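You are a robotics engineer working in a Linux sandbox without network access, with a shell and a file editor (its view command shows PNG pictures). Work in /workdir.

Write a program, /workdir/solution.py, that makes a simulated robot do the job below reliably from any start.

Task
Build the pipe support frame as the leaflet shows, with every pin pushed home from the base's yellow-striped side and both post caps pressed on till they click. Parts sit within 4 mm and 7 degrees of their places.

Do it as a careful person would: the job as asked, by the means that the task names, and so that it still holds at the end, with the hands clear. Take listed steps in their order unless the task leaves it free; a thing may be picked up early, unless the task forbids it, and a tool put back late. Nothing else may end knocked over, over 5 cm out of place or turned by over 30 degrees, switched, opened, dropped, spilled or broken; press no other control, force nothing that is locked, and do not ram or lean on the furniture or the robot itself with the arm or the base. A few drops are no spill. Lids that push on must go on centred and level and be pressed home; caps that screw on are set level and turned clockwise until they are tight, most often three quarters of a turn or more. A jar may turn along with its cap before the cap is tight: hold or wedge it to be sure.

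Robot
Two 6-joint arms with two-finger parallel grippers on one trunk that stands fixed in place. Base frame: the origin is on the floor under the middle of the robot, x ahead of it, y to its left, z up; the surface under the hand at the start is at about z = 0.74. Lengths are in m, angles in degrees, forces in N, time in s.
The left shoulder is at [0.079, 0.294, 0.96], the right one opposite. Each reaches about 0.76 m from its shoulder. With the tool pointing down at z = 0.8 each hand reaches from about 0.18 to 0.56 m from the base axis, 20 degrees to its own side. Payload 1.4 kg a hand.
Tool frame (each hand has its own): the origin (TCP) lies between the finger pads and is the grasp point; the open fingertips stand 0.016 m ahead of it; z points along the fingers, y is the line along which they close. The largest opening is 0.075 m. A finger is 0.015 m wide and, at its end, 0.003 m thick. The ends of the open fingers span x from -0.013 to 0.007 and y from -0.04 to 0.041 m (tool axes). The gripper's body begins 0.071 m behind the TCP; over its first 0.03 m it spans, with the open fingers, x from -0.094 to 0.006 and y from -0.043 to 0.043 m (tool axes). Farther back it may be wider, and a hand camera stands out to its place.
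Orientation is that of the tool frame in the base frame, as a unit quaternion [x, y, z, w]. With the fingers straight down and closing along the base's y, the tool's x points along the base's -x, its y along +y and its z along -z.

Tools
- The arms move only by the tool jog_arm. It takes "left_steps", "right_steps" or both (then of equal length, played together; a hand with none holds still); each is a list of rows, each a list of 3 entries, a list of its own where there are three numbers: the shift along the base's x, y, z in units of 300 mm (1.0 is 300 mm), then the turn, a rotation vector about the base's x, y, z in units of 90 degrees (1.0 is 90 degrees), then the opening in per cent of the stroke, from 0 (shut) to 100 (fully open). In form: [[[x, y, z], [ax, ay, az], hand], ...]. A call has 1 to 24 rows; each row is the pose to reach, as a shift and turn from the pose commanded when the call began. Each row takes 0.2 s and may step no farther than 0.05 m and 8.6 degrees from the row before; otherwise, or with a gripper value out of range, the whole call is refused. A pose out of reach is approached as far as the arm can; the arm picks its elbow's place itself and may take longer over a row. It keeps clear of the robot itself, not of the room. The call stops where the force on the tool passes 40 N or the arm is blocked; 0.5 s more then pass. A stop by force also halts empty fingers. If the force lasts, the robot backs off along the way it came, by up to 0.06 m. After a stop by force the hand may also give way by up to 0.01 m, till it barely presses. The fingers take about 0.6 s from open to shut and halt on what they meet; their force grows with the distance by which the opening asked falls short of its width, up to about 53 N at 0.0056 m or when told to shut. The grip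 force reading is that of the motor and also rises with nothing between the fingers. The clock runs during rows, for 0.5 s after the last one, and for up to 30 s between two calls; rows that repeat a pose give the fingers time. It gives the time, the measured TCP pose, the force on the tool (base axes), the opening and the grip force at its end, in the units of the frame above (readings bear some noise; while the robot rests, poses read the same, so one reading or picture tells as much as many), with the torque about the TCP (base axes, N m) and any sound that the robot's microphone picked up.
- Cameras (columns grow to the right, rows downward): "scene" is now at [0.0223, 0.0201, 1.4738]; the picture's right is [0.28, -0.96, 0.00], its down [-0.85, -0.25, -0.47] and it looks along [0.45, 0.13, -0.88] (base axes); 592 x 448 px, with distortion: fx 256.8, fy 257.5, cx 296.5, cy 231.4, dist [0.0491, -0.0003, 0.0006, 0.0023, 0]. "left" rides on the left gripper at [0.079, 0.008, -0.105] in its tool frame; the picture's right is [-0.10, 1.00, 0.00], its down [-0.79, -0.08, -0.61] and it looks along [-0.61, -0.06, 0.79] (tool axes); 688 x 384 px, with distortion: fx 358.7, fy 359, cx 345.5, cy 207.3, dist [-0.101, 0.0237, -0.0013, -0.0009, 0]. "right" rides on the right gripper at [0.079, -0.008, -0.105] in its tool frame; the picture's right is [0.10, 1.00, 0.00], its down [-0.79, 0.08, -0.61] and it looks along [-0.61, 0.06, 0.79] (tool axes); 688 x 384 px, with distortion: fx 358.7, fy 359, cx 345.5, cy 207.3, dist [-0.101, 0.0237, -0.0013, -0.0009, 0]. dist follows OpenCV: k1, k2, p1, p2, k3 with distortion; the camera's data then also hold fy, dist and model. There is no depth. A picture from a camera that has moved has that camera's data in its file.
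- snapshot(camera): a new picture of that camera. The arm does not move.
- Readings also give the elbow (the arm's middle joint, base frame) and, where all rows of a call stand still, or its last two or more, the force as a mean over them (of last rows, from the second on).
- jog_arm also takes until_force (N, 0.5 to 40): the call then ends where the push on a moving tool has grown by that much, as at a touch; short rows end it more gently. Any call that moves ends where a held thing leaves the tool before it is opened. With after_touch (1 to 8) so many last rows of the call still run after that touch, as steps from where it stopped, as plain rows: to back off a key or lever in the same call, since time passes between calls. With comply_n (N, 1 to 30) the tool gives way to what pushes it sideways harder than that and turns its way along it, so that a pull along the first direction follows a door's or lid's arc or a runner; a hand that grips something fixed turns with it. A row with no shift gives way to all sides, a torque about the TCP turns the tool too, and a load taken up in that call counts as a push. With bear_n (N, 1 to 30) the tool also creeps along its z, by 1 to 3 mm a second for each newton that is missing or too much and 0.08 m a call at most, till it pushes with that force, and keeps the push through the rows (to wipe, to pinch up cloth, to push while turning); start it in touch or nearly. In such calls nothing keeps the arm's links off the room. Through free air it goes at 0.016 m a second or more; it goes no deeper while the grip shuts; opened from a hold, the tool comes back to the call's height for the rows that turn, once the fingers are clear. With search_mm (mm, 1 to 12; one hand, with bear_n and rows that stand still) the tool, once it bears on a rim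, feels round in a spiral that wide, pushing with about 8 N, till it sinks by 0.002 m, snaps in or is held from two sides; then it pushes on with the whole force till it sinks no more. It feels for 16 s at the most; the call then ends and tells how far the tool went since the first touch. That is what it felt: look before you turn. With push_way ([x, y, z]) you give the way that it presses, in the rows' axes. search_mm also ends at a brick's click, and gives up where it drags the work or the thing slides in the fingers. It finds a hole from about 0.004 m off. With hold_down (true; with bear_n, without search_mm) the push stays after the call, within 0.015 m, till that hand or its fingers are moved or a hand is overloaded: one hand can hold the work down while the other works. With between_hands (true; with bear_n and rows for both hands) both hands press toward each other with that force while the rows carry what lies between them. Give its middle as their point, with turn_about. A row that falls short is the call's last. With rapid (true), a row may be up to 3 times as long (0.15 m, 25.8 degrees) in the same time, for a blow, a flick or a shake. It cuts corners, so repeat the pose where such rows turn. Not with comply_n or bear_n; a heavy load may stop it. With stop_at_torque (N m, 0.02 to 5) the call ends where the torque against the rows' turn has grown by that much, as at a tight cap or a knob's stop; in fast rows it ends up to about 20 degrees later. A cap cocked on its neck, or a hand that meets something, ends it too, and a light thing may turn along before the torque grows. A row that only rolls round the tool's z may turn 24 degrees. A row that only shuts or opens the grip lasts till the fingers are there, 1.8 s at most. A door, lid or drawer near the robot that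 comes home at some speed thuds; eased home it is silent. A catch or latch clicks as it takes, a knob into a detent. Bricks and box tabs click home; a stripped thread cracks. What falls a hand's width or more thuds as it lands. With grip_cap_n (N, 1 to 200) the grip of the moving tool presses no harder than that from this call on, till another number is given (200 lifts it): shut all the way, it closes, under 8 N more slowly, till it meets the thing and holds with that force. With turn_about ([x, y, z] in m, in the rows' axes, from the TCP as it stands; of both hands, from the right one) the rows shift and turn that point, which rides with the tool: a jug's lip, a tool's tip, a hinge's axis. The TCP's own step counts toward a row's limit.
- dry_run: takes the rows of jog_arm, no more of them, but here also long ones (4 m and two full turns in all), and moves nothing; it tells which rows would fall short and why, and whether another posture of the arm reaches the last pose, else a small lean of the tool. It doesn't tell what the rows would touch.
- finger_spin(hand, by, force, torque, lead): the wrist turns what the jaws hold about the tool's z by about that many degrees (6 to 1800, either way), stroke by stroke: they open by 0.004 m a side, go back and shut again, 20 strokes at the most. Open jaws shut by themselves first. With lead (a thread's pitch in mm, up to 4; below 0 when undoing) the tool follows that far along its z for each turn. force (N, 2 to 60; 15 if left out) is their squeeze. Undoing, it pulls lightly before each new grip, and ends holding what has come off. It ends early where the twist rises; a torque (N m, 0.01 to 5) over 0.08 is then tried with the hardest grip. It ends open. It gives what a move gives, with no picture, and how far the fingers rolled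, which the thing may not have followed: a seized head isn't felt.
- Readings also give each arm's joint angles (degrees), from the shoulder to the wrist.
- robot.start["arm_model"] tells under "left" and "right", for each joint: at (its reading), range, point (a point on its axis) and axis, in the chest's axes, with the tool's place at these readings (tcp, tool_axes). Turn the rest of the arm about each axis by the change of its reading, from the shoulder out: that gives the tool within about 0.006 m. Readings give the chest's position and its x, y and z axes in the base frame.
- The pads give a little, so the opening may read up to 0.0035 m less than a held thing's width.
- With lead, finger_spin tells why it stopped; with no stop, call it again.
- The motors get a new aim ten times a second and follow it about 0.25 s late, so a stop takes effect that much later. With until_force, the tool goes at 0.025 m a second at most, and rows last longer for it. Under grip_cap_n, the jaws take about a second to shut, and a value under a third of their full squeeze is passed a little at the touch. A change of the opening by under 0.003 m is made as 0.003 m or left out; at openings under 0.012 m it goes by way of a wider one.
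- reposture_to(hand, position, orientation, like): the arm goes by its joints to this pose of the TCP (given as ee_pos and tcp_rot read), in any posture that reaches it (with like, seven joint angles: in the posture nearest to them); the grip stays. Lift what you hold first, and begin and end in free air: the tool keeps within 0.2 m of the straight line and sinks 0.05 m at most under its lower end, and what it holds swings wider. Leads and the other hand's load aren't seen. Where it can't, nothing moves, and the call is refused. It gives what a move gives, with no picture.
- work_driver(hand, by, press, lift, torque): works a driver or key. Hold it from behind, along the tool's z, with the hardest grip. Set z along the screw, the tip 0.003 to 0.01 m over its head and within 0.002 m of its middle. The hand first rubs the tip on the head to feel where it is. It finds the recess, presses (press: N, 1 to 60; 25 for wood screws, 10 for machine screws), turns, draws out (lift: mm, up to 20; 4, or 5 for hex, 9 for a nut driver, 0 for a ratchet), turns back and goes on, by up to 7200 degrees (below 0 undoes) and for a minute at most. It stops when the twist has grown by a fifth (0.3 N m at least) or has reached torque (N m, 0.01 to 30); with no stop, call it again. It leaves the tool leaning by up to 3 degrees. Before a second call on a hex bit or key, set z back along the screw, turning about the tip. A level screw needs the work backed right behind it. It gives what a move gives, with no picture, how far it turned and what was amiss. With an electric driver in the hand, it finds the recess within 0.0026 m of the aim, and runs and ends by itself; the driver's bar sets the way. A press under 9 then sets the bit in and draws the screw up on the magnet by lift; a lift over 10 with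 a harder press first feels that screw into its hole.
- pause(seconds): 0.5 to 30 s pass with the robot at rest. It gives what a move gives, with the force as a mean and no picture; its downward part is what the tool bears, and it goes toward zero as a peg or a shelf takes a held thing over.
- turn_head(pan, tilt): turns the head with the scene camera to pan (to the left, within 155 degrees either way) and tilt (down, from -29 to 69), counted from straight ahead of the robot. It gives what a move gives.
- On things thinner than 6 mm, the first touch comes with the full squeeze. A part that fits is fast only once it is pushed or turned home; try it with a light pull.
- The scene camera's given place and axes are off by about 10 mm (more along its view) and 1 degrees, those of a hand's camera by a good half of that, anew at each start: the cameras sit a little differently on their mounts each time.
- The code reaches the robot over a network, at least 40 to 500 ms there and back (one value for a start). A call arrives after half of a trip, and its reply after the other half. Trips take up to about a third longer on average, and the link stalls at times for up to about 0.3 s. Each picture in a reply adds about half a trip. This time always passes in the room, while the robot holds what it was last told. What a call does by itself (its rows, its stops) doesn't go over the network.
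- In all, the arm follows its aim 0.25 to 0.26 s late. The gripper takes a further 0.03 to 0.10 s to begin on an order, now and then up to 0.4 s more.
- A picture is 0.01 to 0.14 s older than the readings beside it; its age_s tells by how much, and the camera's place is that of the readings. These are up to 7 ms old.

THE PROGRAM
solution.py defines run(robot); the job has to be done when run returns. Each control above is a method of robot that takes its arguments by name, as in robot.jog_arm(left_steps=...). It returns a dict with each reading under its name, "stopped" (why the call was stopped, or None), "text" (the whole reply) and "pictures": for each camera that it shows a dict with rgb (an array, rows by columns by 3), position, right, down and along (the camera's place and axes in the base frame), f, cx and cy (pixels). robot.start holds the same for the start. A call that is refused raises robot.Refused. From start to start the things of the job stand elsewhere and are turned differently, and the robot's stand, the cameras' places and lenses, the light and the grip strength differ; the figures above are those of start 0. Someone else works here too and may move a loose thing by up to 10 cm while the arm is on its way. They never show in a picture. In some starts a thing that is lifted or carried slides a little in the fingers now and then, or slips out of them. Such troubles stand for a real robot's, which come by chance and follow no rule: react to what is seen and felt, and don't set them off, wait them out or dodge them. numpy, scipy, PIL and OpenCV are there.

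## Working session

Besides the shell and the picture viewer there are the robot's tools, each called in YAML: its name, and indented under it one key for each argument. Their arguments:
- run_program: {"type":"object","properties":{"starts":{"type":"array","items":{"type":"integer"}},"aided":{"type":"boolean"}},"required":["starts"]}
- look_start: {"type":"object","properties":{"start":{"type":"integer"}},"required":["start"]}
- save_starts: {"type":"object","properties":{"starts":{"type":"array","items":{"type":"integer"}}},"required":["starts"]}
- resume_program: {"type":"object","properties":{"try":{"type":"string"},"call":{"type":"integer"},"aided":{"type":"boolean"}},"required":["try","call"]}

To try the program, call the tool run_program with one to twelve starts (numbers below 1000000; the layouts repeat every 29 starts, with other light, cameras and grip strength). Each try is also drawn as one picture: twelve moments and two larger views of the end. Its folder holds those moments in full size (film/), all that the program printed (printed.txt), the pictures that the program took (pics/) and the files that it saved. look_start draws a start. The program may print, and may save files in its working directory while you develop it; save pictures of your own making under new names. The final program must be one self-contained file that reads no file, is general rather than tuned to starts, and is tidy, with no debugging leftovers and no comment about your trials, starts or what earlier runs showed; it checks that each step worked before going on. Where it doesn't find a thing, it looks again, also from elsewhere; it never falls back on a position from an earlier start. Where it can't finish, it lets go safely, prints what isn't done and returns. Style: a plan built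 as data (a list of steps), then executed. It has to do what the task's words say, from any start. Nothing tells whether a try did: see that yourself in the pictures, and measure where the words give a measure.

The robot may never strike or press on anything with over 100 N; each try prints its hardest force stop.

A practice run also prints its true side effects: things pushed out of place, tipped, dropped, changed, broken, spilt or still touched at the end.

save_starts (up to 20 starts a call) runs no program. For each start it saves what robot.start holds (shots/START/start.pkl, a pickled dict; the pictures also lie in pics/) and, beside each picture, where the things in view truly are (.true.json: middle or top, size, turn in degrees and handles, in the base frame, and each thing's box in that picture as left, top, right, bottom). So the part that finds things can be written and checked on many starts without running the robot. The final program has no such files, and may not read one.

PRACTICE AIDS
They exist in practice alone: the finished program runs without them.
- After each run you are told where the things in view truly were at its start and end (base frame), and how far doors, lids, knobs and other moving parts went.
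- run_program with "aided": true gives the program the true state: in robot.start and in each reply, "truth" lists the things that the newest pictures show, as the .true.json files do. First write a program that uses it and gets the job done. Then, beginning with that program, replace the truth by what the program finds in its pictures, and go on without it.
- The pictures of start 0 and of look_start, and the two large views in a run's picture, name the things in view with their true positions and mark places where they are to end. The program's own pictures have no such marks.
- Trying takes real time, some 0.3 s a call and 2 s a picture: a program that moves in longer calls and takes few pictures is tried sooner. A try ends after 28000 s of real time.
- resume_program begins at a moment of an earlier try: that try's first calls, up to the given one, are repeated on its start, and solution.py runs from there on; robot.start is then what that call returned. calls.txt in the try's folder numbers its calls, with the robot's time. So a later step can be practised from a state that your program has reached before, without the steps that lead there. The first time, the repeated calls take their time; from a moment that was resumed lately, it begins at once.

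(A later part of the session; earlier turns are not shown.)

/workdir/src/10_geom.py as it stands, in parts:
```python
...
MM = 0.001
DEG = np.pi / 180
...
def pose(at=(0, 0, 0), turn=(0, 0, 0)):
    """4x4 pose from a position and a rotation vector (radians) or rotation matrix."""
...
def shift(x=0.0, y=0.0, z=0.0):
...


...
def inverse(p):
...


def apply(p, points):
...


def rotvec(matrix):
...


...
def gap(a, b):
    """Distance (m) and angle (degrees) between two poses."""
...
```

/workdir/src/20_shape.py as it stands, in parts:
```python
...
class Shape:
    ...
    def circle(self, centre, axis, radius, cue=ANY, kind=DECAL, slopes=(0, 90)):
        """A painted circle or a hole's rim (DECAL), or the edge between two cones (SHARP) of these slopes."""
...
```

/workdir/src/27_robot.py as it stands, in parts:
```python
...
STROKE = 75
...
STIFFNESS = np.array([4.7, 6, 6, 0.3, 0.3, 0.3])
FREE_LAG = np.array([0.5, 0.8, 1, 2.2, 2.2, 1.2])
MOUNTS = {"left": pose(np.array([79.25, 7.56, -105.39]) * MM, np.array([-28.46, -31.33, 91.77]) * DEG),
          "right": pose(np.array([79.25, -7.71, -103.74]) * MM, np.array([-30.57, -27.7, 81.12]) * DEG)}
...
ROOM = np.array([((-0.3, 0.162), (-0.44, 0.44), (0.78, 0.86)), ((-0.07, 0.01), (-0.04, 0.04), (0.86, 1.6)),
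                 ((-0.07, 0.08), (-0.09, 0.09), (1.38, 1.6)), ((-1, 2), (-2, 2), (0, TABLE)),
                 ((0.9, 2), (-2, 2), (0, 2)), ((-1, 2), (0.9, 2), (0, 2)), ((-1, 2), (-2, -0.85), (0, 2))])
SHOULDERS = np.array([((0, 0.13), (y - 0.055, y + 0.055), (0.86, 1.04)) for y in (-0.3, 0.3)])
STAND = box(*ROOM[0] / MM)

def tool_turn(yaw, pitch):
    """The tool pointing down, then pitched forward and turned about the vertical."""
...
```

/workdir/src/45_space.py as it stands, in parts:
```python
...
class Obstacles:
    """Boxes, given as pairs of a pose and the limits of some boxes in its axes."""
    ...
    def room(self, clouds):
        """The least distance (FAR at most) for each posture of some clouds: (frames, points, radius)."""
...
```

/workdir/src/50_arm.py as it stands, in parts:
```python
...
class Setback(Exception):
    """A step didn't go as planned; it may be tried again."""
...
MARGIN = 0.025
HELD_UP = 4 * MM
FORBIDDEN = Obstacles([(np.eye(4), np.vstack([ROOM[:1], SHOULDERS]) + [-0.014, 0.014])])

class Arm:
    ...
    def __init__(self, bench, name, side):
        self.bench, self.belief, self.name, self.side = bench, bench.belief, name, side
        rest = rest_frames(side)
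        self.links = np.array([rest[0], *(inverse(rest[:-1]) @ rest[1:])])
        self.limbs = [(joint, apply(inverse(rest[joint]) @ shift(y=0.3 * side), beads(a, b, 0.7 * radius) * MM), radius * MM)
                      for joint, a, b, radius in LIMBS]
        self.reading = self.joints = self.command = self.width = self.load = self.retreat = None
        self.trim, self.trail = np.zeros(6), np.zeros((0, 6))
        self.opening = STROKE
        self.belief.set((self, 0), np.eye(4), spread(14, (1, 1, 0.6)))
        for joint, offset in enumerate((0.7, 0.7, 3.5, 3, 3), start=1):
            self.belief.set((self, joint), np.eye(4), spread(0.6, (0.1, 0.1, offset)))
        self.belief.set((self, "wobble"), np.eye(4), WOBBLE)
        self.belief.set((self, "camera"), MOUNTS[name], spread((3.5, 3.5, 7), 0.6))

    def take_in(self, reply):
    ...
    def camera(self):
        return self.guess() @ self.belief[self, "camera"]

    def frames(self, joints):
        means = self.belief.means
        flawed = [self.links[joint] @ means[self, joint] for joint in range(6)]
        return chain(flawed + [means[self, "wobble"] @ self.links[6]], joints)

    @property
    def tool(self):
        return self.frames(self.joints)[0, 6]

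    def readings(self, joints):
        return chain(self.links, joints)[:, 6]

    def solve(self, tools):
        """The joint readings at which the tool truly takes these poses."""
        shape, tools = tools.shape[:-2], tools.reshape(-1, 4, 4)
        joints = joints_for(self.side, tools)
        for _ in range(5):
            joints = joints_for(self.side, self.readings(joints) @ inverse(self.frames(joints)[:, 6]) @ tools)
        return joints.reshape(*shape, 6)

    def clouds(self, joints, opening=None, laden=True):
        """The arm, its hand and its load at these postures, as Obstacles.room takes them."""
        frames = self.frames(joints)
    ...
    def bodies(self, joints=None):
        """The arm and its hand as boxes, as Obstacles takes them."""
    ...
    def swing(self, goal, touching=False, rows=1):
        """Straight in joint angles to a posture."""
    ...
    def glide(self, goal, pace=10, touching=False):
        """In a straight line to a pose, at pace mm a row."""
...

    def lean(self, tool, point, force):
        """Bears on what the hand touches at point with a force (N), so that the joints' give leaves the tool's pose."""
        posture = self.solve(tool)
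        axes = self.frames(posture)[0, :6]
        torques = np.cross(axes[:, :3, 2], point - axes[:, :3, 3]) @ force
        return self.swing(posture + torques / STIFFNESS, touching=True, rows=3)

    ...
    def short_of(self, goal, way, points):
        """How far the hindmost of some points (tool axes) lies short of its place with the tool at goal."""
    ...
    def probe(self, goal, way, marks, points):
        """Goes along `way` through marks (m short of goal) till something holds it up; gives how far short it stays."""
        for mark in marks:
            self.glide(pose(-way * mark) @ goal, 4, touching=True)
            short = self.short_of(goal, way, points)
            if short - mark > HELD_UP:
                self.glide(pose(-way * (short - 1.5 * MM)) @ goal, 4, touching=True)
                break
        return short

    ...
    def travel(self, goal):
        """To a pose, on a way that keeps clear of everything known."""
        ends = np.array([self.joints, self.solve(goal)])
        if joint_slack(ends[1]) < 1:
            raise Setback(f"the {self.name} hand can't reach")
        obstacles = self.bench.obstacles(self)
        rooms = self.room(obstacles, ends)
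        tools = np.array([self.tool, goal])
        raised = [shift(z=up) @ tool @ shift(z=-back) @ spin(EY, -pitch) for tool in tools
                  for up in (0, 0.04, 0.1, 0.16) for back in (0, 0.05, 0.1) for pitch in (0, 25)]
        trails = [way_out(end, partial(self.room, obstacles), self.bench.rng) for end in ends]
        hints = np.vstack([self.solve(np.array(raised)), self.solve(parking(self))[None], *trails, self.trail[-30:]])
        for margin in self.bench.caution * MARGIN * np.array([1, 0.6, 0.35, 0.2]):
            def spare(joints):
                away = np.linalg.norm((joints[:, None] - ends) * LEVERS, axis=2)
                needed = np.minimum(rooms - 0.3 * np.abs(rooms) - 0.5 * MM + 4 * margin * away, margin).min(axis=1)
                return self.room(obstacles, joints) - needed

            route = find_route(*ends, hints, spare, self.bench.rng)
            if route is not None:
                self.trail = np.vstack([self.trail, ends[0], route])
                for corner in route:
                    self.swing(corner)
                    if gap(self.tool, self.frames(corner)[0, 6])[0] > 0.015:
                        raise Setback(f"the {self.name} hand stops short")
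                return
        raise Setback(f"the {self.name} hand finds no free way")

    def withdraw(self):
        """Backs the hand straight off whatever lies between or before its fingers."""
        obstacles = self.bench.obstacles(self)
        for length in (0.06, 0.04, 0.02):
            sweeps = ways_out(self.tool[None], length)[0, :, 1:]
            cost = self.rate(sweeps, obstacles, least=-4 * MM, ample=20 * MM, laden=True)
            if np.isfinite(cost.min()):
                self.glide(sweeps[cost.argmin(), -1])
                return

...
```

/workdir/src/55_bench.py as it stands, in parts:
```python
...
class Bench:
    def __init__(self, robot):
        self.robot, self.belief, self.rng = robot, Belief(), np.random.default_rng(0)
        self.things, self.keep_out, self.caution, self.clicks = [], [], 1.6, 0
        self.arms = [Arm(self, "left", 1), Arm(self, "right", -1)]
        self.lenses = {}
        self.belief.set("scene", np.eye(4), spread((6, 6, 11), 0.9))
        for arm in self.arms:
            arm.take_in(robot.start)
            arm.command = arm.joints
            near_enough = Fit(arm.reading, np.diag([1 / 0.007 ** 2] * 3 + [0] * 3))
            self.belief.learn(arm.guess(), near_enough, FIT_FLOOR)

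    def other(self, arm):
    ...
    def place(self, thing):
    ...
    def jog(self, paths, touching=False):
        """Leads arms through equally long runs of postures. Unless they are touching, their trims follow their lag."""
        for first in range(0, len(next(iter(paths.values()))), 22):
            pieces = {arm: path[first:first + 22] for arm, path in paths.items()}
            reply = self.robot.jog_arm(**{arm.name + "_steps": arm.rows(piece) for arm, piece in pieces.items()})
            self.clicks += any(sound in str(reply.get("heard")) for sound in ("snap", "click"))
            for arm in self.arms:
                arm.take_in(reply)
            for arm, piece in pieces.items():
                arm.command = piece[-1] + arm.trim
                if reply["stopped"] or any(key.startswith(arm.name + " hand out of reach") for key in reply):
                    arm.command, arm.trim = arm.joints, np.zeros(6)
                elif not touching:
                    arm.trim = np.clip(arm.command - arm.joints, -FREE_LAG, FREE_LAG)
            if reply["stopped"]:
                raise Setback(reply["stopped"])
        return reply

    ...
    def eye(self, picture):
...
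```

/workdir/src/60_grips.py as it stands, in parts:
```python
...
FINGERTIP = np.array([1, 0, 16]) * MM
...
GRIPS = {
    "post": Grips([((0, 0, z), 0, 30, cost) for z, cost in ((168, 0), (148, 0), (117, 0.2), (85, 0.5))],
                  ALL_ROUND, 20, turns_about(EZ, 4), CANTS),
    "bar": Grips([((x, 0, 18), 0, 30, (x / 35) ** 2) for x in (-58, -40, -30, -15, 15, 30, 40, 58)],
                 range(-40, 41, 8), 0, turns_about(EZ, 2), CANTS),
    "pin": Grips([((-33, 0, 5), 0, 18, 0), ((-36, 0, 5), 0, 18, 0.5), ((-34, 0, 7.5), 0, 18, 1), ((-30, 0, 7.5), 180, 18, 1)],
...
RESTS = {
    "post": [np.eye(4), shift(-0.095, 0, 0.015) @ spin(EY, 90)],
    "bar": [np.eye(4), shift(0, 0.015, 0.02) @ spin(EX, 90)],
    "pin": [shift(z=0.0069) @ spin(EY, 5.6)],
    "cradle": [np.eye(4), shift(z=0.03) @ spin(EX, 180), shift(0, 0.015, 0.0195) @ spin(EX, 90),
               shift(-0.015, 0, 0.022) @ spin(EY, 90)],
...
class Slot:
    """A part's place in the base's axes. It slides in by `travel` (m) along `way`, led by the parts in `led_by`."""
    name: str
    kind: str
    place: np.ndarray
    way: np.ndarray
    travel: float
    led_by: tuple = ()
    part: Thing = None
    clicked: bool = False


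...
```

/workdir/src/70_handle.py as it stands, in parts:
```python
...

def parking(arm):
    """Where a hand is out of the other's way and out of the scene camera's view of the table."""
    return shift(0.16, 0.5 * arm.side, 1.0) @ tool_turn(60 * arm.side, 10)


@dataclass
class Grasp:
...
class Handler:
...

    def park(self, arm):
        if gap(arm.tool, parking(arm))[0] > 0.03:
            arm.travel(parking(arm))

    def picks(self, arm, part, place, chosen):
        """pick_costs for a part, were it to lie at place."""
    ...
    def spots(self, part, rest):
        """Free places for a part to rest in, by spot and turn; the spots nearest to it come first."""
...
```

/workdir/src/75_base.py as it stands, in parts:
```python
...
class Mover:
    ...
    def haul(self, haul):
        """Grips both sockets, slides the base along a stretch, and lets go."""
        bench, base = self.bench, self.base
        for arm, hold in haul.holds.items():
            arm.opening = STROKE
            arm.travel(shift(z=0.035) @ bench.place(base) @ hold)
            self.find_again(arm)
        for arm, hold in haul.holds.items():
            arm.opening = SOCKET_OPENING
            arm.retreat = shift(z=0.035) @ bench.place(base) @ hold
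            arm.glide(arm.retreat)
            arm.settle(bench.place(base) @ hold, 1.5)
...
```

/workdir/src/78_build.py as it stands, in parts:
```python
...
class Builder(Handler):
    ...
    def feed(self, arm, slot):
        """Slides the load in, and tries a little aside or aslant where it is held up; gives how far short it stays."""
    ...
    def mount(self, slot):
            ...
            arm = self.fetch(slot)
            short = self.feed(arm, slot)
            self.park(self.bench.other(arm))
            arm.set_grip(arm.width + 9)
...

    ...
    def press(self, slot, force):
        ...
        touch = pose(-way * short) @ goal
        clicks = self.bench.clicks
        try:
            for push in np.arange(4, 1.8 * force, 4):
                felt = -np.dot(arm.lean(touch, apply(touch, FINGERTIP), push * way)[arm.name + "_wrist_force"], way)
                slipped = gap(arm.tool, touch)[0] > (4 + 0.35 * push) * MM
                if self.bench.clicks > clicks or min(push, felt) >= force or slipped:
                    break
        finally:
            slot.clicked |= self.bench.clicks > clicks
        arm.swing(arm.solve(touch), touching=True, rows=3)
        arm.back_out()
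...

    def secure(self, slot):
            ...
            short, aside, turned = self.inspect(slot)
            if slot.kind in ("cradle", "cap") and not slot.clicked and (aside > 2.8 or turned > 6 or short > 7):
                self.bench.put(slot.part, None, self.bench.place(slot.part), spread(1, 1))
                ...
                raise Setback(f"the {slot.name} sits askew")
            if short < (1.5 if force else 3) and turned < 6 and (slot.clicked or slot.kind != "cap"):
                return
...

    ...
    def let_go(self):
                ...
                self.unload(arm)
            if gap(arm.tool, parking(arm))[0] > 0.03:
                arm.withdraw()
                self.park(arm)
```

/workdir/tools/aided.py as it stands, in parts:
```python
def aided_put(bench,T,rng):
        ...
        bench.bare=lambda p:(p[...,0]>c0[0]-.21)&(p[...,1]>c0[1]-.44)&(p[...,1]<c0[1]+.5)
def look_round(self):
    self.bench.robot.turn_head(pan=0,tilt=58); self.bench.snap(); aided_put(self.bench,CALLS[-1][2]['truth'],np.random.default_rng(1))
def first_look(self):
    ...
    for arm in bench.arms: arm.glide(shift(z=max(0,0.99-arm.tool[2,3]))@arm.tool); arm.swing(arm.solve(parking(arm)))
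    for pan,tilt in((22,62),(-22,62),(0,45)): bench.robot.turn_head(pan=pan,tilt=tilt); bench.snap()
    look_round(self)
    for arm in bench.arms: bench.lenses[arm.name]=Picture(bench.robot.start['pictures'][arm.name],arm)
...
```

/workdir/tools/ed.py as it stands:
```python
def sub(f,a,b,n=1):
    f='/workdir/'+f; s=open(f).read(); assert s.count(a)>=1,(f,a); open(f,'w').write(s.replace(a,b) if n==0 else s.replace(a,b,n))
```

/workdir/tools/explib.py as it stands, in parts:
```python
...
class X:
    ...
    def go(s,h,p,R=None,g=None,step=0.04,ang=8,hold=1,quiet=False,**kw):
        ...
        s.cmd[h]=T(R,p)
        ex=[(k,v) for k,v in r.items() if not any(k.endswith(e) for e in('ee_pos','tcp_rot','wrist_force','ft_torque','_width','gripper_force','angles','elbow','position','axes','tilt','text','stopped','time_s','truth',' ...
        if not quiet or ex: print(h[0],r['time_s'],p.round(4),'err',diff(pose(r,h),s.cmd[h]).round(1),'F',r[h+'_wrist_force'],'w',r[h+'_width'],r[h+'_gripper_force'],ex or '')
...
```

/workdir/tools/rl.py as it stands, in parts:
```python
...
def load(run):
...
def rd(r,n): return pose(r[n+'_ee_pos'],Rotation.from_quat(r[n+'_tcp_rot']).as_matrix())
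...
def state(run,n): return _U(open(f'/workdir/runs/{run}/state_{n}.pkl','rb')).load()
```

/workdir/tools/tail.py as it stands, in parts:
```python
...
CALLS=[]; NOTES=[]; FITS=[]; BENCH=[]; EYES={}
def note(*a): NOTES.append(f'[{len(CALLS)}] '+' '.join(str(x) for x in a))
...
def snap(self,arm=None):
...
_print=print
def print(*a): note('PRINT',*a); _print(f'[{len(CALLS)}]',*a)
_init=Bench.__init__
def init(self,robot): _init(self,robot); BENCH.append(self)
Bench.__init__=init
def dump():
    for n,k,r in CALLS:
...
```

```bash
cd /workdir; python3 - <<'E'
s=open('tools/tail.py').read()
s=s.replace("def print(*a): note('PRINT',*a); _print(f'[{len(CALLS)}]',*a)","""SAID=[]
def print(*a):
    note('PRINT',*a); t=' '.join(map(str,a)).replace(' up with its striped side to the robot','')[:85]
    if (t not in SAID and len(SAID)<6) or t.startswith(('Not','The')): _print(f'[{len(CALLS)}]',t)
    SAID.append(t)""")
open('tools/tail.py','w').write(s)
E
grep -h "out of reach" runs/014_*/notes.txt | sed 's/.*(row/(row/' | sed 's/row [0-9]*//; s/short by.*//' | sort | uniq -c; echo; tools/n 014_start29 628 636; echo; tools/n 014_start31 985 1014 ; echo; tools/n 014_start36 105 132; echo; tools/n 014_start38 48 63
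```

```text
      2 (: the arm would meet the other arm; 
      7 (: the arm would meet the robot's body; 

[629] travel right [0.376, -0.072, 0.874]
[631]   inspect -> pin at 65 mm in the right post [-0.1  0.5  3.1]
[631] mount ======== lower crossbar
[631] take left bar cost 4.8 hold 5 [-58.   0.  18.] lean 0 twin 1 cant 0 way 0
[631] travel right [0.16, -0.5, 1.0]
[632] travel left [0.217, 0.334, 0.814]
[634] !! ["left hand out of reach, approached as far as the arm can: row 5 (row 5: the arm would meet the robot's body; short by 0.019 m and 2.0 degrees)"]
[634] PRINT fit the lower crossbar: the left hand stops short
[635] travel left [0.16, 0.5, 1.0]

[985]   lean -> 36 N read [2.2, 0.5, 29.5] off [ 4.8 -1.5  7.3  1.   1.1 -0.4]
[986]   lean -> 40 N read [4.2, 0.3, 32.5] off [ 4.9 -2.2  7.5  1.   1.3 -0.3]
[987]   lean -> 44 N read [4.1, 0.7, 36.1] off [ 5.3 -1.9  8.   1.2  1.6 -0.3]
[989] travel right [0.421, -0.234, 1.027]
[991]   inspect -> cap on the right post [-0.4  0.3  2.1]
[992] travel right [0.459, -0.206, 0.988]
[1002]   probe -> short -0.5 side [-0.2  0.5  0. ]
[1003]   lean -> 4 N read [2.6, 0.9, 7.8] off [ 0.4  0.  -1.  -0.  -0.2 -0.3]
[1004]   lean -> 8 N read [-3.2, -0.2, 7.2] off [ 0.9  0.2 -0.   0.2  0.1 -0.3]
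[1005]   lean -> 12 N read [1.2, -0.3, 15.3] off [ 1.1 -0.1  0.4  0.2 -0.1 -0.3]
[1006]   lean -> 16 N read [1.7, 0.0, 18.6] off [ 1.2 -0.4  0.9  0.2  0.1 -0.3]
[1007]   lean -> 20 N read [1.2, 0.0, 21.6] off [ 1.6  0.1  1.3  0.3  0.2 -0.3]
[1008]   lean -> 24 N read [-0.9, -0.5, 21.6] off [ 2.4 -0.5  2.   0.3  0.4 -0.3]
[1009]   lean -> 28 N read [2.0, -0.9, 26.8] off [ 3.6 -1.4  3.6  0.6  0.7 -0.2]
[1010]   lean -> 32 N read [1.8, 0.0, 25.8] off [ 4.3 -1.3  5.6  0.5  1.1 -0.3]
[1011]   lean -> 36 N read [0.6, 1.5, 28.6] off [ 5.  -1.3  7.   0.8  1.3 -0.5]
[1012]   lean -> 40 N read [2.2, 0.8, 31.6] off [ 5.4 -1.7  7.2  1.   1.4 -0.4]
[1013]   lean -> 44 N read [-1.9, -0.4, 32.9] off [ 5.9 -2.1  7.8  1.   1.5 -0.3]
[1014] !! ['stopped in row 3 (right hand): the force on the tool passed its limit at 40 N (the readings are from after the stop); the commanded pose is now the measured o
[1014] PRINT fit the cap on the right post: stopped in row 3 (right hand): the force on the tool passed its limit at 40 N (the readings are from after the stop); the comm

[112] !! ['stopped in row 1 (right hand): the force on the tool passed its limit at 54 N (the readings are from after the stop); the commanded pose is now the measured on
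[112] PRINT set the base up with its striped side to the robot: stopped in row 1 (right hand): the force on the tool passed its limit at 54 N (the readings are from after
[112] set_down cap [0.335, -0.3, 0.74]
[112] travel right [0.333, -0.3, 0.783]
[114]      truth-belief cap [-2.  2.  1.] tilt 1 0.3 yaw -90.0 -0.1
[121] !! ['stopped in row 1 (right hand): the force on the tool passed its limit at 44 N (the readings are from after the stop); the commanded pose is now the measured on
[121] PRINT set the base up with its striped side to the robot: stopped in row 1 (right hand): the force on the tool passed its limit at 44 N (the readings are from after
[121] set_down cap [0.335, -0.3, 0.74]
[121] travel right [0.333, -0.3, 0.783]
[123]      truth-belief cap [-2.  3.  1.] tilt 1 0.5 yaw -90.0 0.0
[131] !! ['stopped in row 1 (right hand): the force on the tool passed its limit at 51 N (the readings are from after the stop); the commanded pose is now the measured on
[131] PRINT set the base up with its striped side to the robot: stopped in row 1 (right hand): the force on the tool passed its limit at 51 N (the readings are from after
[131] set_down cap [0.335, -0.3, 0.74]
[131] travel right [0.333, -0.3, 0.783]

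[56] !! ['stopped in row 2 (left hand): the force on the tool passed its limit at 40 N (the readings are from after the stop); the commanded pose is now the measured one'
[56] PRINT set the base up with its striped side to the robot: stopped in row 2 (left hand): the force on the tool passed its limit at 40 N (the readings are from after t
[58] travel left [0.16, 0.5, 1.0]
[61] PRINT set the base up with its striped side to the robot: the left hand stops short
[62] travel left [0.16, 0.5, 1.0]
[63] PRINT set the base up with its striped side to the robot: the left hand stops short
```

```bash
cd /workdir; tools/n 014_start31 925 985 | grep -v "travel\|truth" | cut -c1-110; tools/n 014_start38 45 56;  cat > /tmp/a.py <<'E'
from rl import *
np.set_printoptions(precision=3)
def show(run,rng_,arm):
    C=load(run)['calls']
    for i in rng_:
        n,k,r=C[i-1]
        if n=='jog_arm': 
            s=k.get(arm+'_steps'); P=rd(r,arm)
            print(i,len(s) if s else 0,(np.array(s[-1][0])*300).round(1) if s else '',r[arm+'_ee_pos'],'cam',(P@MOUNTS[arm])[:3,3],np.array(r[arm+'_joint angles']).round(),r[arm+'_wrist_force'])
show('014_start29',[633,634],'left')
show('014_start36',range(103,113),'right')
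show('014_start38',range(53,64),'left')
E
tools/py /tmp/a.py
```

```text
[926]   inspect -> cap on the right post [1.3 0.6 2.2]
[946] !! ['heard: snap']
[947]   probe -> short -0.9 side [-0.4 -0.3  0. ]
[948]   lean -> 4 N read [2.7, 1.3, 8.4] off [ 0.2  0.4 -0.4 -0.2 -0.3 -0. ]
[949]   lean -> 8 N read [0.6, -0.2, 9.1] off [ 0.8  0.8 -0.1 -0.1 -0.2 -0.2]
[950]   lean -> 12 N read [-0.3, 0.2, 14.0] off [ 0.9  0.4  0.6 -0.2 -0.1 -0.2]
[951]   lean -> 16 N read [3.0, -0.1, 17.6] off [ 1.   0.2  1.1  0.1  0.3 -0.3]
[952]   lean -> 20 N read [-1.8, -1.9, 18.6] off [ 1.5  0.5  1.4  0.3  0.2 -0.3]
[953]   lean -> 24 N read [1.1, 0.3, 23.7] off [ 2.9 -0.4  2.7  0.5  0.5 -0.4]
[954]   lean -> 28 N read [0.7, -1.0, 25.2] off [ 3.7 -0.4  3.6  0.5  0.5 -0.4]
[955]   lean -> 32 N read [-1.1, -0.4, 24.0] off [ 4.6 -1.1  6.8  1.   1.1 -0.5]
[956]   lean -> 36 N read [-1.3, 0.4, 27.7] off [ 4.7 -2.1  7.5  1.   1.1 -0.5]
[957]   lean -> 40 N read [0.3, -0.9, 32.2] off [ 4.6 -2.5  8.   0.9  1.2 -0.3]
[961]   inspect -> cap on the right post [-0.5  0.2  1.6]
[976]   probe -> short -0.4 side [ 0.4  0.4 -0. ]
[977]   lean -> 4 N read [1.3, 0.1, 7.8] off [ 0.3 -0.  -0.4  0.4 -0.1 -0.2]
[978]   lean -> 8 N read [-3.1, -0.3, 8.1] off [ 0.3 -0.8  0.1  0.5  0.  -0.2]
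[979]   lean -> 12 N read [1.4, -0.1, 14.2] off [ 0.5 -1.   0.6  0.5  0.1  0. ]
[980]   lean -> 16 N read [1.3, 0.2, 18.2] off [ 1.   0.   1.1  0.6  0.  -0.2]
[981]   lean -> 20 N read [-2.3, -0.6, 21.4] off [ 1.3 -1.   1.8  0.6  0.5 -0.2]
[982]   lean -> 24 N read [0.0, 0.3, 22.9] off [ 2.7 -1.4  3.   0.6  0.6 -0.2]
[983]   lean -> 28 N read [1.0, -0.3, 26.5] off [ 3.5 -1.6  3.9  0.8  0.8 -0.2]
[984]   lean -> 32 N read [-1.5, -0.9, 24.0] off [ 4.4 -1.6  5.9  1.   1.1 -0.4]
[985]   lean -> 36 N read [2.2, 0.5, 29.5] off [ 4.8 -1.5  7.3  1.   1.1 -0.4]
[45]   ease -> [0.445, 0.06, 0.74] -98 4.5
[45] take left cap cost 0.7 hold 13 [ 0.  0. 18.] lean 0 twin 2 cant 0 way 0
[45] travel right [0.16, -0.5, 1.0]
[47] travel left [0.54, 0.247, 0.814]
[56] !! ['stopped in row 2 (left hand): the force on the tool passed its limit at 40 N (the readings are from after the stop); the commanded pose is now the measured one'
[56] PRINT set the base up with its striped side to the robot: stopped in row 2 (left hand): the force on the tool passed its limit at 40 N (the readings are from after t
633 6 [  85.5  -75.1 -108.1] [0.2413, 0.4379, 0.8965] cam [0.201 0.348 0.985] [-44. -11.   0. 133.  45.  89.  34.] [-1.6, -2.8, -1.5]
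634 5 [-27.7 -99.5 -80.7] [0.2222, 0.3504, 0.8257] cam [0.201 0.268 0.927] [-30. -11.   0. 152.  34.  90.  56.] [0.8, 0.4, 1.4]
103 1 [-0.8  0.1 21.8] [0.3283, -0.2978, 0.7764] cam [ 0.219 -0.305  0.848] [  0.  12.   0. 144.   4.  90.   1.] [1.7, 0.3, -3.0]
105 1 [ 3.3 -0.  -7.9] [0.3321, -0.2983, 0.7697] cam [ 0.221 -0.304  0.839] [  0.  14.   0. 145.   1.  90.   1.] [-1.6, -0.4, 2.1]
106 2 [-0.6  0.5 -5.1] [0.3319, -0.2975, 0.7647] cam [ 0.221 -0.304  0.833] [  0.  15.   0. 145.  -1.  90.   2.] [-0.1, -0.3, 1.0]
107 1 [ 0.   0.  -2.5] [0.3319, -0.2974, 0.7617] cam [ 0.221 -0.304  0.83 ] [  0.  16.   0. 145.  -2.  90.   2.] [0.3, -0.6, 1.7]
108 1 [ 0.   0.  -2.5] [0.3314, -0.2972, 0.7598] cam [ 0.22  -0.303  0.828] [  0.  16.   0. 146.  -2.  90.   2.] [0.2, -0.3, 1.5]
109 1 [ 0.   0.  -2.5] [0.3315, -0.2976, 0.7588] cam [ 0.221 -0.304  0.828] [  0.  16.   0. 145.  -2.  90.   2.] [-3.7, -1.2, 18.4]
110 1 [ 0.   0.  -2.5] [0.3311, -0.2978, 0.7577] cam [ 0.22  -0.304  0.827] [  0.  17.   0. 146.  -3.  90.   1.] [-6.8, 0.5, 29.2]
111 1 [ 0.   0.  -2.5] [0.3299, -0.2983, 0.7558] cam [ 0.219 -0.304  0.826] [  0.  17.   0. 146.  -3.  90.   1.] [-6.5, -0.3, 32.4]
112 1 [ 0.   0.  -2.5] [0.332, -0.2978, 0.7585] cam [ 0.221 -0.304  0.827] [  0.  16.   0. 145.  -3.  90.   1.] [-7.3, 0.2, 20.1]
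53 1 [ 0.9 -3.1  1.6] [0.5663, 0.2387, 0.8204] cam [0.535 0.317 0.922] [ 11.  62.   0.  47.  64.  91. -59.] [3.3, -0.8, 6.3]
54 4 [-14.1   2.5 -27.2] [0.5569, 0.2378, 0.8056] cam [0.529 0.317 0.908] [ 11.  62.   0.  51.  63.  90. -59.] [-8.8, 0.7, 23.9]
56 2 [ -1.9   3.  -16.3] [0.5788, 0.2357, 0.8043] cam [0.545 0.316 0.903] [ 11.  62.   0.  52.  57.  90. -62.] [2.2, 1.0, 7.7]
57 4 [0. 0. 0.] [0.5644, 0.2374, 0.797] cam [0.535 0.317 0.899] [ 12.  63.   0.  51.  60.  90. -60.] [-5.7, 1.0, 0.1]
58 6 [-11.    2.9  56.3] [0.5528, 0.2401, 0.8514] cam [0.525 0.319 0.954] [ 11.  59.   0.  46.  70.  90. -59.] [-5.9, 1.3, -2.0]
59 6 [-46.4 133.2  80. ] [0.5056, 0.3732, 0.9314] cam [0.427 0.425 1.024] [ -6.  40.   0.  62.  68.  88. -41.] [9.6, 1.0, 1.0]
60 6 [-113.2   76.4   70.1] [0.3924, 0.449, 1.0018] cam [0.299 0.453 1.095] [-20.  20.   0.  75.  75.  92. -24.] [3.0, 1.3, 1.4]
61 9 [-206.3   82.3   -6.2] [0.1862, 0.5311, 0.9958] cam [0.121 0.481 1.099] [-53.   3.   0.  99.  74.  97. -22.] [2.7, 3.8, 1.8]
62 4 [-13.4   1.   36.1] [0.1728, 0.5314, 1.0317] cam [0.111 0.48  1.136] [-56.   3.   0.  90.  84.  97. -21.] [-2.6, -2.8, -2.7]
63 5 [-32.1 -23.9 -34.2] [0.1412, 0.5085, 0.9977] cam [0.087 0.428 1.087] [-68. -10.   0. 109.  71.  89.  -8.] [1.3, 3.0, 2.5]
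```

```bash
cd /workdir; cat > /tmp/a.py <<'E'
from rl import *
np.set_printoptions(precision=3)
for d in sorted(glob.glob('/workdir/runs/01[2-4]_*')):
    if not os.path.exists(d+'/log.pkl'): continue
    C=load(os.path.basename(d))['calls']; last=None
    for i,(n,k,r) in enumerate(C):
        for key in r:
            if 'out of reach' in key:
                arm=key.split()[0]; P=rd(r,arm); q=np.array(r[arm+'_joint angles']).round()
                if last is None or abs(q-last).max()>3: print(d[-11:],i+1,arm,str(r[key])[14:70],P[:3,3],'z',P[:3,2].round(1),'cam',(P@MOUNTS[arm])[:3,3],q)
                last=q
E
tools/py /tmp/a.py; tools/n 014_start40 160 201 | grep -v truth;  tools/n 014_start39 105 112
```

```text
012_start42 42 right : the arm would meet the robot's body; short by 0.016 m  [ 0.22  -0.219  0.936] z [ 0.5  0.1 -0.9] cam [ 0.099 -0.236  0.984] [ 31. -42.   0. 143.  50. 102.  26.]
014_start29 634 left the arm would meet the robot's body; short by 0.019 m an [0.222 0.35  0.826] z [ 0.1  0.  -1. ] cam [0.201 0.268 0.927] [-30. -11.   0. 152.  34.  90.  56.]
014_start38 37 right : the arm would meet the robot's body; short by 0.012 m  [ 0.156 -0.205  0.923] z [ 0.5 -0.2 -0.9] cam [ 0.04  -0.175  0.975] [ 63. -36.   0. 142.  69. 119.  80.]
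014_start38 42 right the arm would meet the robot's body; short by 0.013 m an [ 0.179 -0.372  0.918] z [ 0.4  0.2 -0.9] cam [ 0.081 -0.44   0.97 ] [-48. -36.   0. 143.  66.  62. -78.]
014_start39 111 left the arm would meet the other arm; short by 0.004 m and 2 [ 0.417 -0.076  0.827] z [ 0.1 -0.3 -0.9] cam [0.362 0.017 0.902] [43. 58.  0. 53. 53. 79. -2.]
014_start40 175 left the arm would meet the other arm; short by 0.004 m and 1 [0.423 0.06  0.91 ] z [ 0.1 -0.3 -1. ] cam [0.375 0.154 0.99 ] [ 31.  36.   0.  72.  60.  78. -21.]
[162]   felt -> [0.431, 0.084, -186.681]
[163]   felt -> [0.431, 0.086, -184.849]
[164]   felt -> [0.431, 0.087, -184.695]
[164]   felt -> [0.431, 0.087, -184.695]
[173]   haul -> [0.43, 0.076, 0.74] 171.3
[173] haul ======== [0.43, 0.089, 0.74] 175 to [0.445, 0.059, 0.74] -98
[173] travel left [0.53, 0.065, 0.826]
[175] !! ['left hand out of reach, approached as far as the arm can: row 4 (row 4: the arm would meet the other arm; short by 0.004 m and 1.0 degrees)']
[175] PRINT set the base up with its striped side to the robot: the left hand stops short
[175] travel left [0.16, 0.5, 1.0]
[177] PRINT set the base up with its striped side to the robot: the left hand stops short
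[178] travel right [0.16, -0.5, 1.0]
[184]   ease -> [0.445, 0.06, 0.74] -98 4.0
[184] take left bar cost 1.2 hold 39 [-15.   0.  18.] lean 8 twin 0 cant 0 way 0
[184] travel left [0.272, -0.154, 0.813]
[197] PRINT set the base up with its striped side to the robot: something keeps the fingers off a bar
[199] travel left [0.16, 0.5, 1.0]
[201] PRINT set the base up with its striped side to the robot: the left hand stops short
[110]   haul -> [0.4, -0.069, 0.74] 8.1
[110] haul ======== [0.4, -0.073, 0.74] 8 to [0.445, -0.1, 0.74] -82
[110] travel left [0.299, -0.084, 0.827]
[111] !! ['left hand out of reach, approached as far as the arm can: row 6 (row 6: the arm would meet the other arm; short by 0.004 m and 2.0 degrees)']
[111] PRINT set the base up with its striped side to the robot: the left hand stops short
[112] travel left [0.16, 0.5, 1.0]
```

```bash
cd /workdir; cat > /tmp/a.py <<'E'
from rl import *
np.set_printoptions(precision=3)
def show(run,rng_,arm):
    C=load(run)['calls']; prev=None
    for i in rng_:
        n,k,r=C[i-1]
        if n=='jog_arm': 
            s=k.get(arm+'_steps'); P=rd(r,arm)
            if prev is not None and s: print(i,len(s),'asked',(np.array(s[-1][0])*300).round(0),(np.array(s[-1][1])*90).round(0),'went',((P-prev)[:3,3]*1000).round(0),(rotvec(P@inverse(prev))/DEG).round(0),[str(r[x])[:12] for x in r if 'out of' in x])
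            prev=P
show('014_start40',range(170,180),'left')
show('014_start39',range(106,116),'left')
show('014_start29',range(632,640),'left')
show('014_start36',range(110,116),'right')
for run,n in(('014_start40',175),('014_start39',111)):
    b,loc=state(run,n); L,R=b.bench.arms
    print('room to other',Obstacles(R.bodies()).room(L.clouds(L.joints)), [round(float(Obstacles(R.bodies()).room([c])[0]),3) for c in L.clouds(L.joints)], R.tool[:3,3])
E
tools/py /tmp/a.py; tools/n 014_start40 184 197 all
```

```text
174 6 asked [ 24. -38.  71.] [-13.   7. -32.] went [ 25. -38.  70.] [-12.   7. -31.] []
175 4 asked [86. 17.  6.] [  4. -14. -17.] went [64. 15.  8.] [  3.  -9. -16.] ['row 4 (row 4']
176 22 asked [-193.  442.   88.] [ 9.  2. 95.] went [-177.  443.   87.] [12. -1. 94.] []
177 4 asked [-75.  -0.   5.] [-2.  1. 16.] went [-74.  -0.   4.] [-2.  1. 16.] []
107 4 asked [0. 0. 0.] [0. 0. 0.] went [-0. -1.  1.] [-0. -0. -0.] []
111 16 asked [-198.  -26.    1.] [13. 19. 90.] went [-83. -14.  -3.] [ 9. 14. 30.] ['row 6 (row 6']
112 7 asked [-2. 10. 59.] [-0.  0.  0.] went [-3. 11. 57.] [ 0. -0.  0.] []
113 1 asked [ 6.  5. -3.] [1. 0. 2.] went [ 5.  5. -3.] [-0.  0.  2.] []
114 5 asked [ 52. 134.  -0.] [ 4.  5. 19.] went [ 52. 134.  -0.] [ 4.  5. 19.] []
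115 8 asked [  2. 195. 106.] [-5. -2. 31.] went [  4. 197. 106.] [-5. -2. 31.] []
633 6 asked [  85.  -75. -108.] [-7. -7. 19.] went [  85.  -74. -108.] [-7. -7. 19.] []
634 5 asked [-28. -99. -81.] [-7.  6.  8.] went [-19. -88. -71.] [-7.  5.  7.] ['row 5 (row 5']
635 6 asked [ 1.  0. 59.] [-0. -0.  0.] went [ 1. -0. 58.] [-0. -0.  0.] []
636 6 asked [  6. 133.  83.] [ 16.  -5. -21.] went [  7. 135.  84.] [ 16.  -5. -21.] []
637 3 asked [-74.  27.  35.] [-2.  8. -5.] went [-78.  25.  35.] [-2.  8. -4.] []
111 1 asked [ 0.  0. -2.] [0. 0. 0.] went [-1. -1. -2.] [ 0.  0. -0.] []
112 1 asked [ 0.  0. -2.] [0. 0. 0.] went [2. 1. 3.] [ 0. -0.  0.] []
113 1 asked [-1. -0. 22.] [-0.  0.  0.] went [-3. -0. 19.] [0. 0. 0.] []
115 1 asked [ 3.  0. -9.] [-0. -1.  0.] went [ 3.  0. -8.] [-0. -0. -0.] []
room to other [-0.011] [0.05, 0.05, 0.05, -0.011, 0.027, 0.021, 0.05, 0.05, -0.01] [0.536 0.076 0.825]
room to other [-0.002] [0.05, 0.05, 0.002, 0.03, 0.002, 0.008, 0.012, -0.002, -0.001] [ 0.3   -0.09   0.826]
[184]   ease -> [0.445, 0.06, 0.74] -98 4.0
[184] take left bar cost 1.2 hold 39 [-15.   0.  18.] lean 8 twin 0 cant 0 way 0
[184] travel left [0.272, -0.154, 0.813]
[187]    fit 187 left bar  n212 sup 0.77 sur 3.7 [-3.3 -9.3 -0.3 -0.1 -0.   0.4]
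[190]    fit 190 left bar  n160 sup 0.70 sur 9.1 [ 1.1 -2.   0.1 -0.   0.  -0. ]
[197] PRINT set the base up with its striped side to the robot: something keeps the fingers off a bar
```

```bash
cd /workdir; cat > /tmp/e.py <<'E'
from ed import sub
sub('src/50_arm.py','FORBIDDEN = Obstacles([(np.eye(4), np.vstack([ROOM[:1], SHOULDERS]) + [-0.014, 0.014])])',
 'FORBIDDEN = Obstacles([(np.eye(4), TRUNK)])')
sub('src/27_robot.py','SHOULDERS = np.array([((0, 0.13), (y - 0.055, y + 0.055), (0.86, 1.04)) for y in (-0.3, 0.3)])\n',
 'TRUNK = np.array([((-0.3, 0.18), (-0.46, 0.46), (0.7, 0.972))])\n')
sub('src/50_arm.py','''                    self.swing(corner)
                    if gap''','''                    self.swing(corner)
                    lag = self.command - self.joints
                    self.trim = np.where(np.abs(lag) > FREE_LAG, 0.3 * self.trim, lag)
                    self.command = self.joints + self.trim
                    if gap''')
sub('src/50_arm.py','''        tools = np.array([self.tool, goal])
''','''        if rooms[1] < -3 * MM:
            raise Setback(f"the {self.name} hand has no room")
        tools = np.array([self.tool, goal])
''')
sub('src/50_arm.py','''        for mark in marks:
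            self.glide(pose(-way * mark) @ goal, 4, touching=True)
            short = self.short_of(goal, way, points)
            if short - mark > HELD_UP:
                self.glide(pose(-way * (short - 1.5 * MM)) @ goal, 4, touching=True)
                break
''','''        levers = self.torques(self.joints, self.tool[:3, 3], way)
        lag = np.clip(HELD_UP * (levers ** 2 / STIFFNESS).sum() * DEG, 2 * MM, 4 * MM)
        for mark in marks:
            push = self.push(self.glide(pose(-way * mark) @ goal, 4, touching=True), way)
            short = self.short_of(goal, way, points)
            if short - mark > lag or push > 2 * HELD_UP and short - mark > MM:
                self.glide(pose(-way * (short - lag / 3)) @ goal, 4, touching=True)
                break
''')
sub('src/50_arm.py','HELD_UP = 4 * MM','HELD_UP = 8')
sub('src/50_arm.py','''    def lean(self, tool, point, force):''','''    def torques(self, posture, point, force):
        axes = self.frames(posture)[0, :6]
        return np.cross(axes[:, :3, 2], point - axes[:, :3, 3]) @ force

    def push(self, reply, way):
        """The force (N) with which the hand pushes along `way`, as a reply reads."""
        return -np.dot(reply[self.name + "_wrist_force"], way)

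    def lean(self, tool, point, force):''')
sub('src/50_arm.py','''        axes = self.frames(posture)[0, :6]
        torques = np.cross(axes[:, :3, 2], point - axes[:, :3, 3]) @ force
        return self.swing(posture + torques / STIFFNESS, touching=True, rows=3)''','''        return self.swing(posture + self.torques(posture, point, force) / STIFFNESS, touching=True, rows=3)''')
sub('src/55_bench.py','''                    arm.command, arm.trim = arm.joints, np.zeros(6)
''','''                    arm.take_in(self.robot.pause(seconds=0.5))
                    arm.command, arm.trim = arm.joints, np.zeros(6)
''')
sub('src/55_bench.py','''            self.clicks += any(sound in str(reply.get("heard")) for sound in ("snap", "click"))
''','''            self.clicked |= any(sound in str(reply.get("heard")) for sound in ("snap", "click"))
''')
sub('src/55_bench.py','self.caution, self.clicks = [], [], 1.6, 0','self.caution, self.clicked = [], [], 1.6, False')
sub('src/78_build.py','''        clicks = self.bench.clicks
        try:
            for push in np.arange(4, 1.8 * force, 4):
                felt = -np.dot(arm.lean(touch, apply(touch, FINGERTIP), push * way)[arm.name + "_wrist_force"], way)
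                slipped = gap(arm.tool, touch)[0] > (4 + 0.35 * push) * MM
                if self.bench.clicks > clicks or min(push, felt) >= force or slipped:
                    break
        finally:
            slot.clicked |= self.bench.clicks > clicks
''','''        for push in np.arange(4, 1.8 * force, 4):
            felt = arm.push(arm.lean(touch, apply(touch, FINGERTIP), push * way), way)
            if self.bench.clicked or min(push, felt) >= force or gap(arm.tool, touch)[0] > (4 + 0.35 * push) * MM:
                break
''')
sub('src/78_build.py','not slot.clicked','not self.bench.clicked')
sub('src/78_build.py','(slot.clicked or','(self.bench.clicked or')
sub('src/78_build.py','''            short = self.feed(arm, slot)
''','''            self.bench.clicked = False
            short = self.feed(arm, slot)
''')
sub('src/60_grips.py','    clicked: bool = False\n','')
sub('src/75_base.py','''        bench, base = self.bench, self.base
''','''        bench, base = self.bench, self.base
        for arm in bench.arms:
            arm.park()
''')
sub('src/70_handle.py','''def parking(arm):
    """Where a hand is out of the other's way and out of the scene camera's view of the table."""
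    return shift(0.16, 0.5 * arm.side, 1.0) @ tool_turn(60 * arm.side, 10)


''','')
sub('src/70_handle.py','''    def park(self, arm):
        if gap(arm.tool, parking(arm))[0] > 0.03:
            arm.travel(parking(arm))

''','')
sub('src/70_handle.py','self.park(self.bench.other(arm))','self.bench.other(arm).park()',0)
sub('src/78_build.py','self.park(self.bench.other(arm))','self.bench.other(arm).park()',0)
sub('src/78_build.py','''            if gap(arm.tool, parking(arm))[0] > 0.03:
                arm.withdraw()
                self.park(arm)''','''            if not arm.parked:
                arm.withdraw()
                arm.park()''')
sub('src/50_arm.py','parking(self)','self.parking')
sub('src/50_arm.py','''        self.opening = STROKE
''','''        self.opening = STROKE
        self.parking = shift(0.16, 0.5 * side, 1.0) @ tool_turn(60 * side, 10)
''')
sub('src/50_arm.py','''    def withdraw(self):''','''    @property
    def parked(self):
        return gap(self.tool, self.parking)[0] < 0.03

    def park(self):
        """Takes the hand out of the other's way and out of the scene camera's view of the table."""
        if not self.parked:
            self.travel(self.parking)

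    def withdraw(self):''')
sub('tools/aided.py','parking(arm)','arm.parking')
sub('tools/aided.py','''bench.robot.turn_head(pan=pan,tilt=tilt); bench.snap()
''','''bench.robot.turn_head(pan=pan,tilt=tilt); bench.snap(); LEAF.extend(t for t in CALLS[-1][2]['truth'] if t['name']=='leaflet' and t['centre'][1]<.45)
''')
sub('tools/aided.py',"aided_put(self.bench,CALLS[-1][2]['truth'],","aided_put(self.bench,LEAF[:1]+CALLS[-1][2]['truth'],")
sub('tools/aided.py','def look_round(self):','LEAF=[]\ndef look_round(self):')
sub('tools/tail.py',"'stop',","'stopped',")
E
tools/py /tmp/e.py; tools/n 014_start39 140 410 | grep -v "truth\|travel\|probe" | head -40; tools/n 014_start43 40 165 | grep -v "truth\|travel\|probe"; grep -l "leaflet" runs/014_*/pics/*true* 2>/dev/null | head -3
```

```text
[141]   felt -> [0.441, -0.091, -78.481]
[142]   felt -> [0.444, -0.098, -83.066]
[142]   felt -> [0.444, -0.098, -83.066]
[151]   haul -> [0.447, -0.094, 0.74] -81.7
[151] mount ======== left post
[151] take right post cost 0.5 hold 15 [  0.   0. 168.] lean 20 twin 1 cant 0 way 0
[157] PRINT fit the left post: a post isn't where it was
[164] mount ======== left post
[164] take right post cost 0.5 hold 15 [  0.   0. 168.] lean 20 twin 1 cant 0 way 0
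[170] PRINT fit the left post: a post isn't where it was
[177] mount ======== left post
[177] take right post cost 0.5 hold 15 [  0.   0. 168.] lean 20 twin 0 cant 0 way 0
[194]   doubts_at_mouth -> [1.07]
[224]   inspect -> left post [2.1 0.8 0.6]
[237]   lean -> 4 N read [-3.5, -4.7, -1.3] off [-0.3  0.9 -0.2  0.2  0.2 -0.1]
[242]   inspect -> left post [1.6 0.8 0.9]
[263]   lean -> 4 N read [0.3, -0.6, 1.6] off [-1.1  1.1  0.4  0.1 -0.   0.3]
[264]   lean -> 8 N read [4.3, 2.8, 8.4] off [-0.4  1.3  1.   0.1 -0.1  0.3]
[269]   inspect -> left post [2.2 1.  0.8]
[269] mount ======== right post
[269] take left cap cost 2.7 hold 16 [ 0.  0. 18.] lean 30 twin 1 cant 0 way 0
[286] set_down cap [0.51, 0.4, 0.74]
[299] take left cap cost 0.7 hold 13 [ 0.  0. 18.] lean 0 twin 0 cant 0 way 0
[313] set_down cap [0.51, 0.4, 0.74]
[326] take left cap cost 0.7 hold 13 [ 0.  0. 18.] lean 0 twin 0 cant 0 way 0
[337] set_down cap [0.51, 0.4, 0.74]
[350] take left cap cost 0.7 hold 13 [ 0.  0. 18.] lean 0 twin 3 cant 0 way 0
[363] set_down cap [0.51, 0.4, 0.74]
[376] take left cap cost 0.7 hold 13 [ 0.  0. 18.] lean 0 twin 3 cant 0 way 0
[388] set_down cap [0.51, 0.4, 0.74]
[401] PRINT fit the right post: no post can be taken
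[405] mount ======== right post
[405] take left cap cost 0.7 hold 13 [ 0.  0. 18.] lean 0 twin 2 cant 0 way 0
[52]   ease -> [0.573, -0.053, 0.74] -98 inf
[52]   ease -> [0.445, -0.101, 0.74] -82 4.2
[52] take right post cost 0.5 hold 15 [  0.   0. 168.] lean 20 twin 3 cant 0 way 0
[64] set_down post [0.31, -0.325, 0.74]
[79] take right bar cost 2.1 hold 40 [-15.   0.  18.] lean 16 twin 1 cant 0 way 0
[92] set_down bar [0.31, 0.2, 0.74]
[104] take right cradle cost 0.5 hold 12 [ 0.  0. 20.] lean 10 twin 1 cant 0 way 0
[117] set_down cradle [0.31, -0.4, 0.74]
[134] take right cap cost 2.1 hold 15 [ 0.  0. 18.] lean 20 twin 3 cant 0 way 0
[149] set_down cap [0.585, -0.4, 0.74]
[163] PRINT set the base up with its striped side to the robot: a bar can't be moved out of the way
```

```bash
cd /workdir; cat >> tools/rl.py <<'E'
def plan_view(bench,extra=(),pts=(),name='a'):
    S=900; im=np.full((int(.85*S),int(1.5*S),3),255,np.uint8); px=lambda p:np.c_[(.75-p[:,1])*S,(.9-p[:,0])*S].astype(np.int32)
    def dr(bodies,col,t=1):
        for P,bulk in bodies:
            for b in bulk: cv2.polylines(im,[cv2.convexHull(px(apply(P,list(itertools.product(*b)))))],True,col,t)
    dr(extra,(200,200,255)); dr([(np.eye(4),ROOM[:1])]+bench.keep_out,(150,150,150)); dr(bench.bodies(bench.things),(0,0,0),2)
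    for p in pts: cv2.circle(im,tuple(px(np.array([p]))[0].tolist()),3,(0,160,0),-1)
    cv2.imwrite(f'/workdir/view/{name}.png',cv2.resize(im,None,fx=.7,fy=.7,interpolation=cv2.INTER_AREA))
def fresh(b):
    for a in b.bench.arms: a.parking=shift(0.16,0.5*a.side,1.0)@tool_turn(60*a.side,10)
    return b
E
cat > /tmp/a.py <<'E'
from rl import *
b,loc=state('014_start43',163); bench=b.bench
part=loc['in_the_way'][0]; print(bench.place(part)[:3,3]*100,len(loc['in_the_way']))
g=GRIPS['bar']
for arm in bench.arms: print(b.picks(arm,part,bench.place(part),g.every).min())
sp=b.spots(part,RESTS['bar'][0]); print(len(sp))
plan_view(bench,loc['bodies'],[s[0][:3,3] for s in sp])
E
tools/py /tmp/a.py
```

```text
[ 38.2 -38.   74. ] 1
inf
0.4800220265615796
36
```

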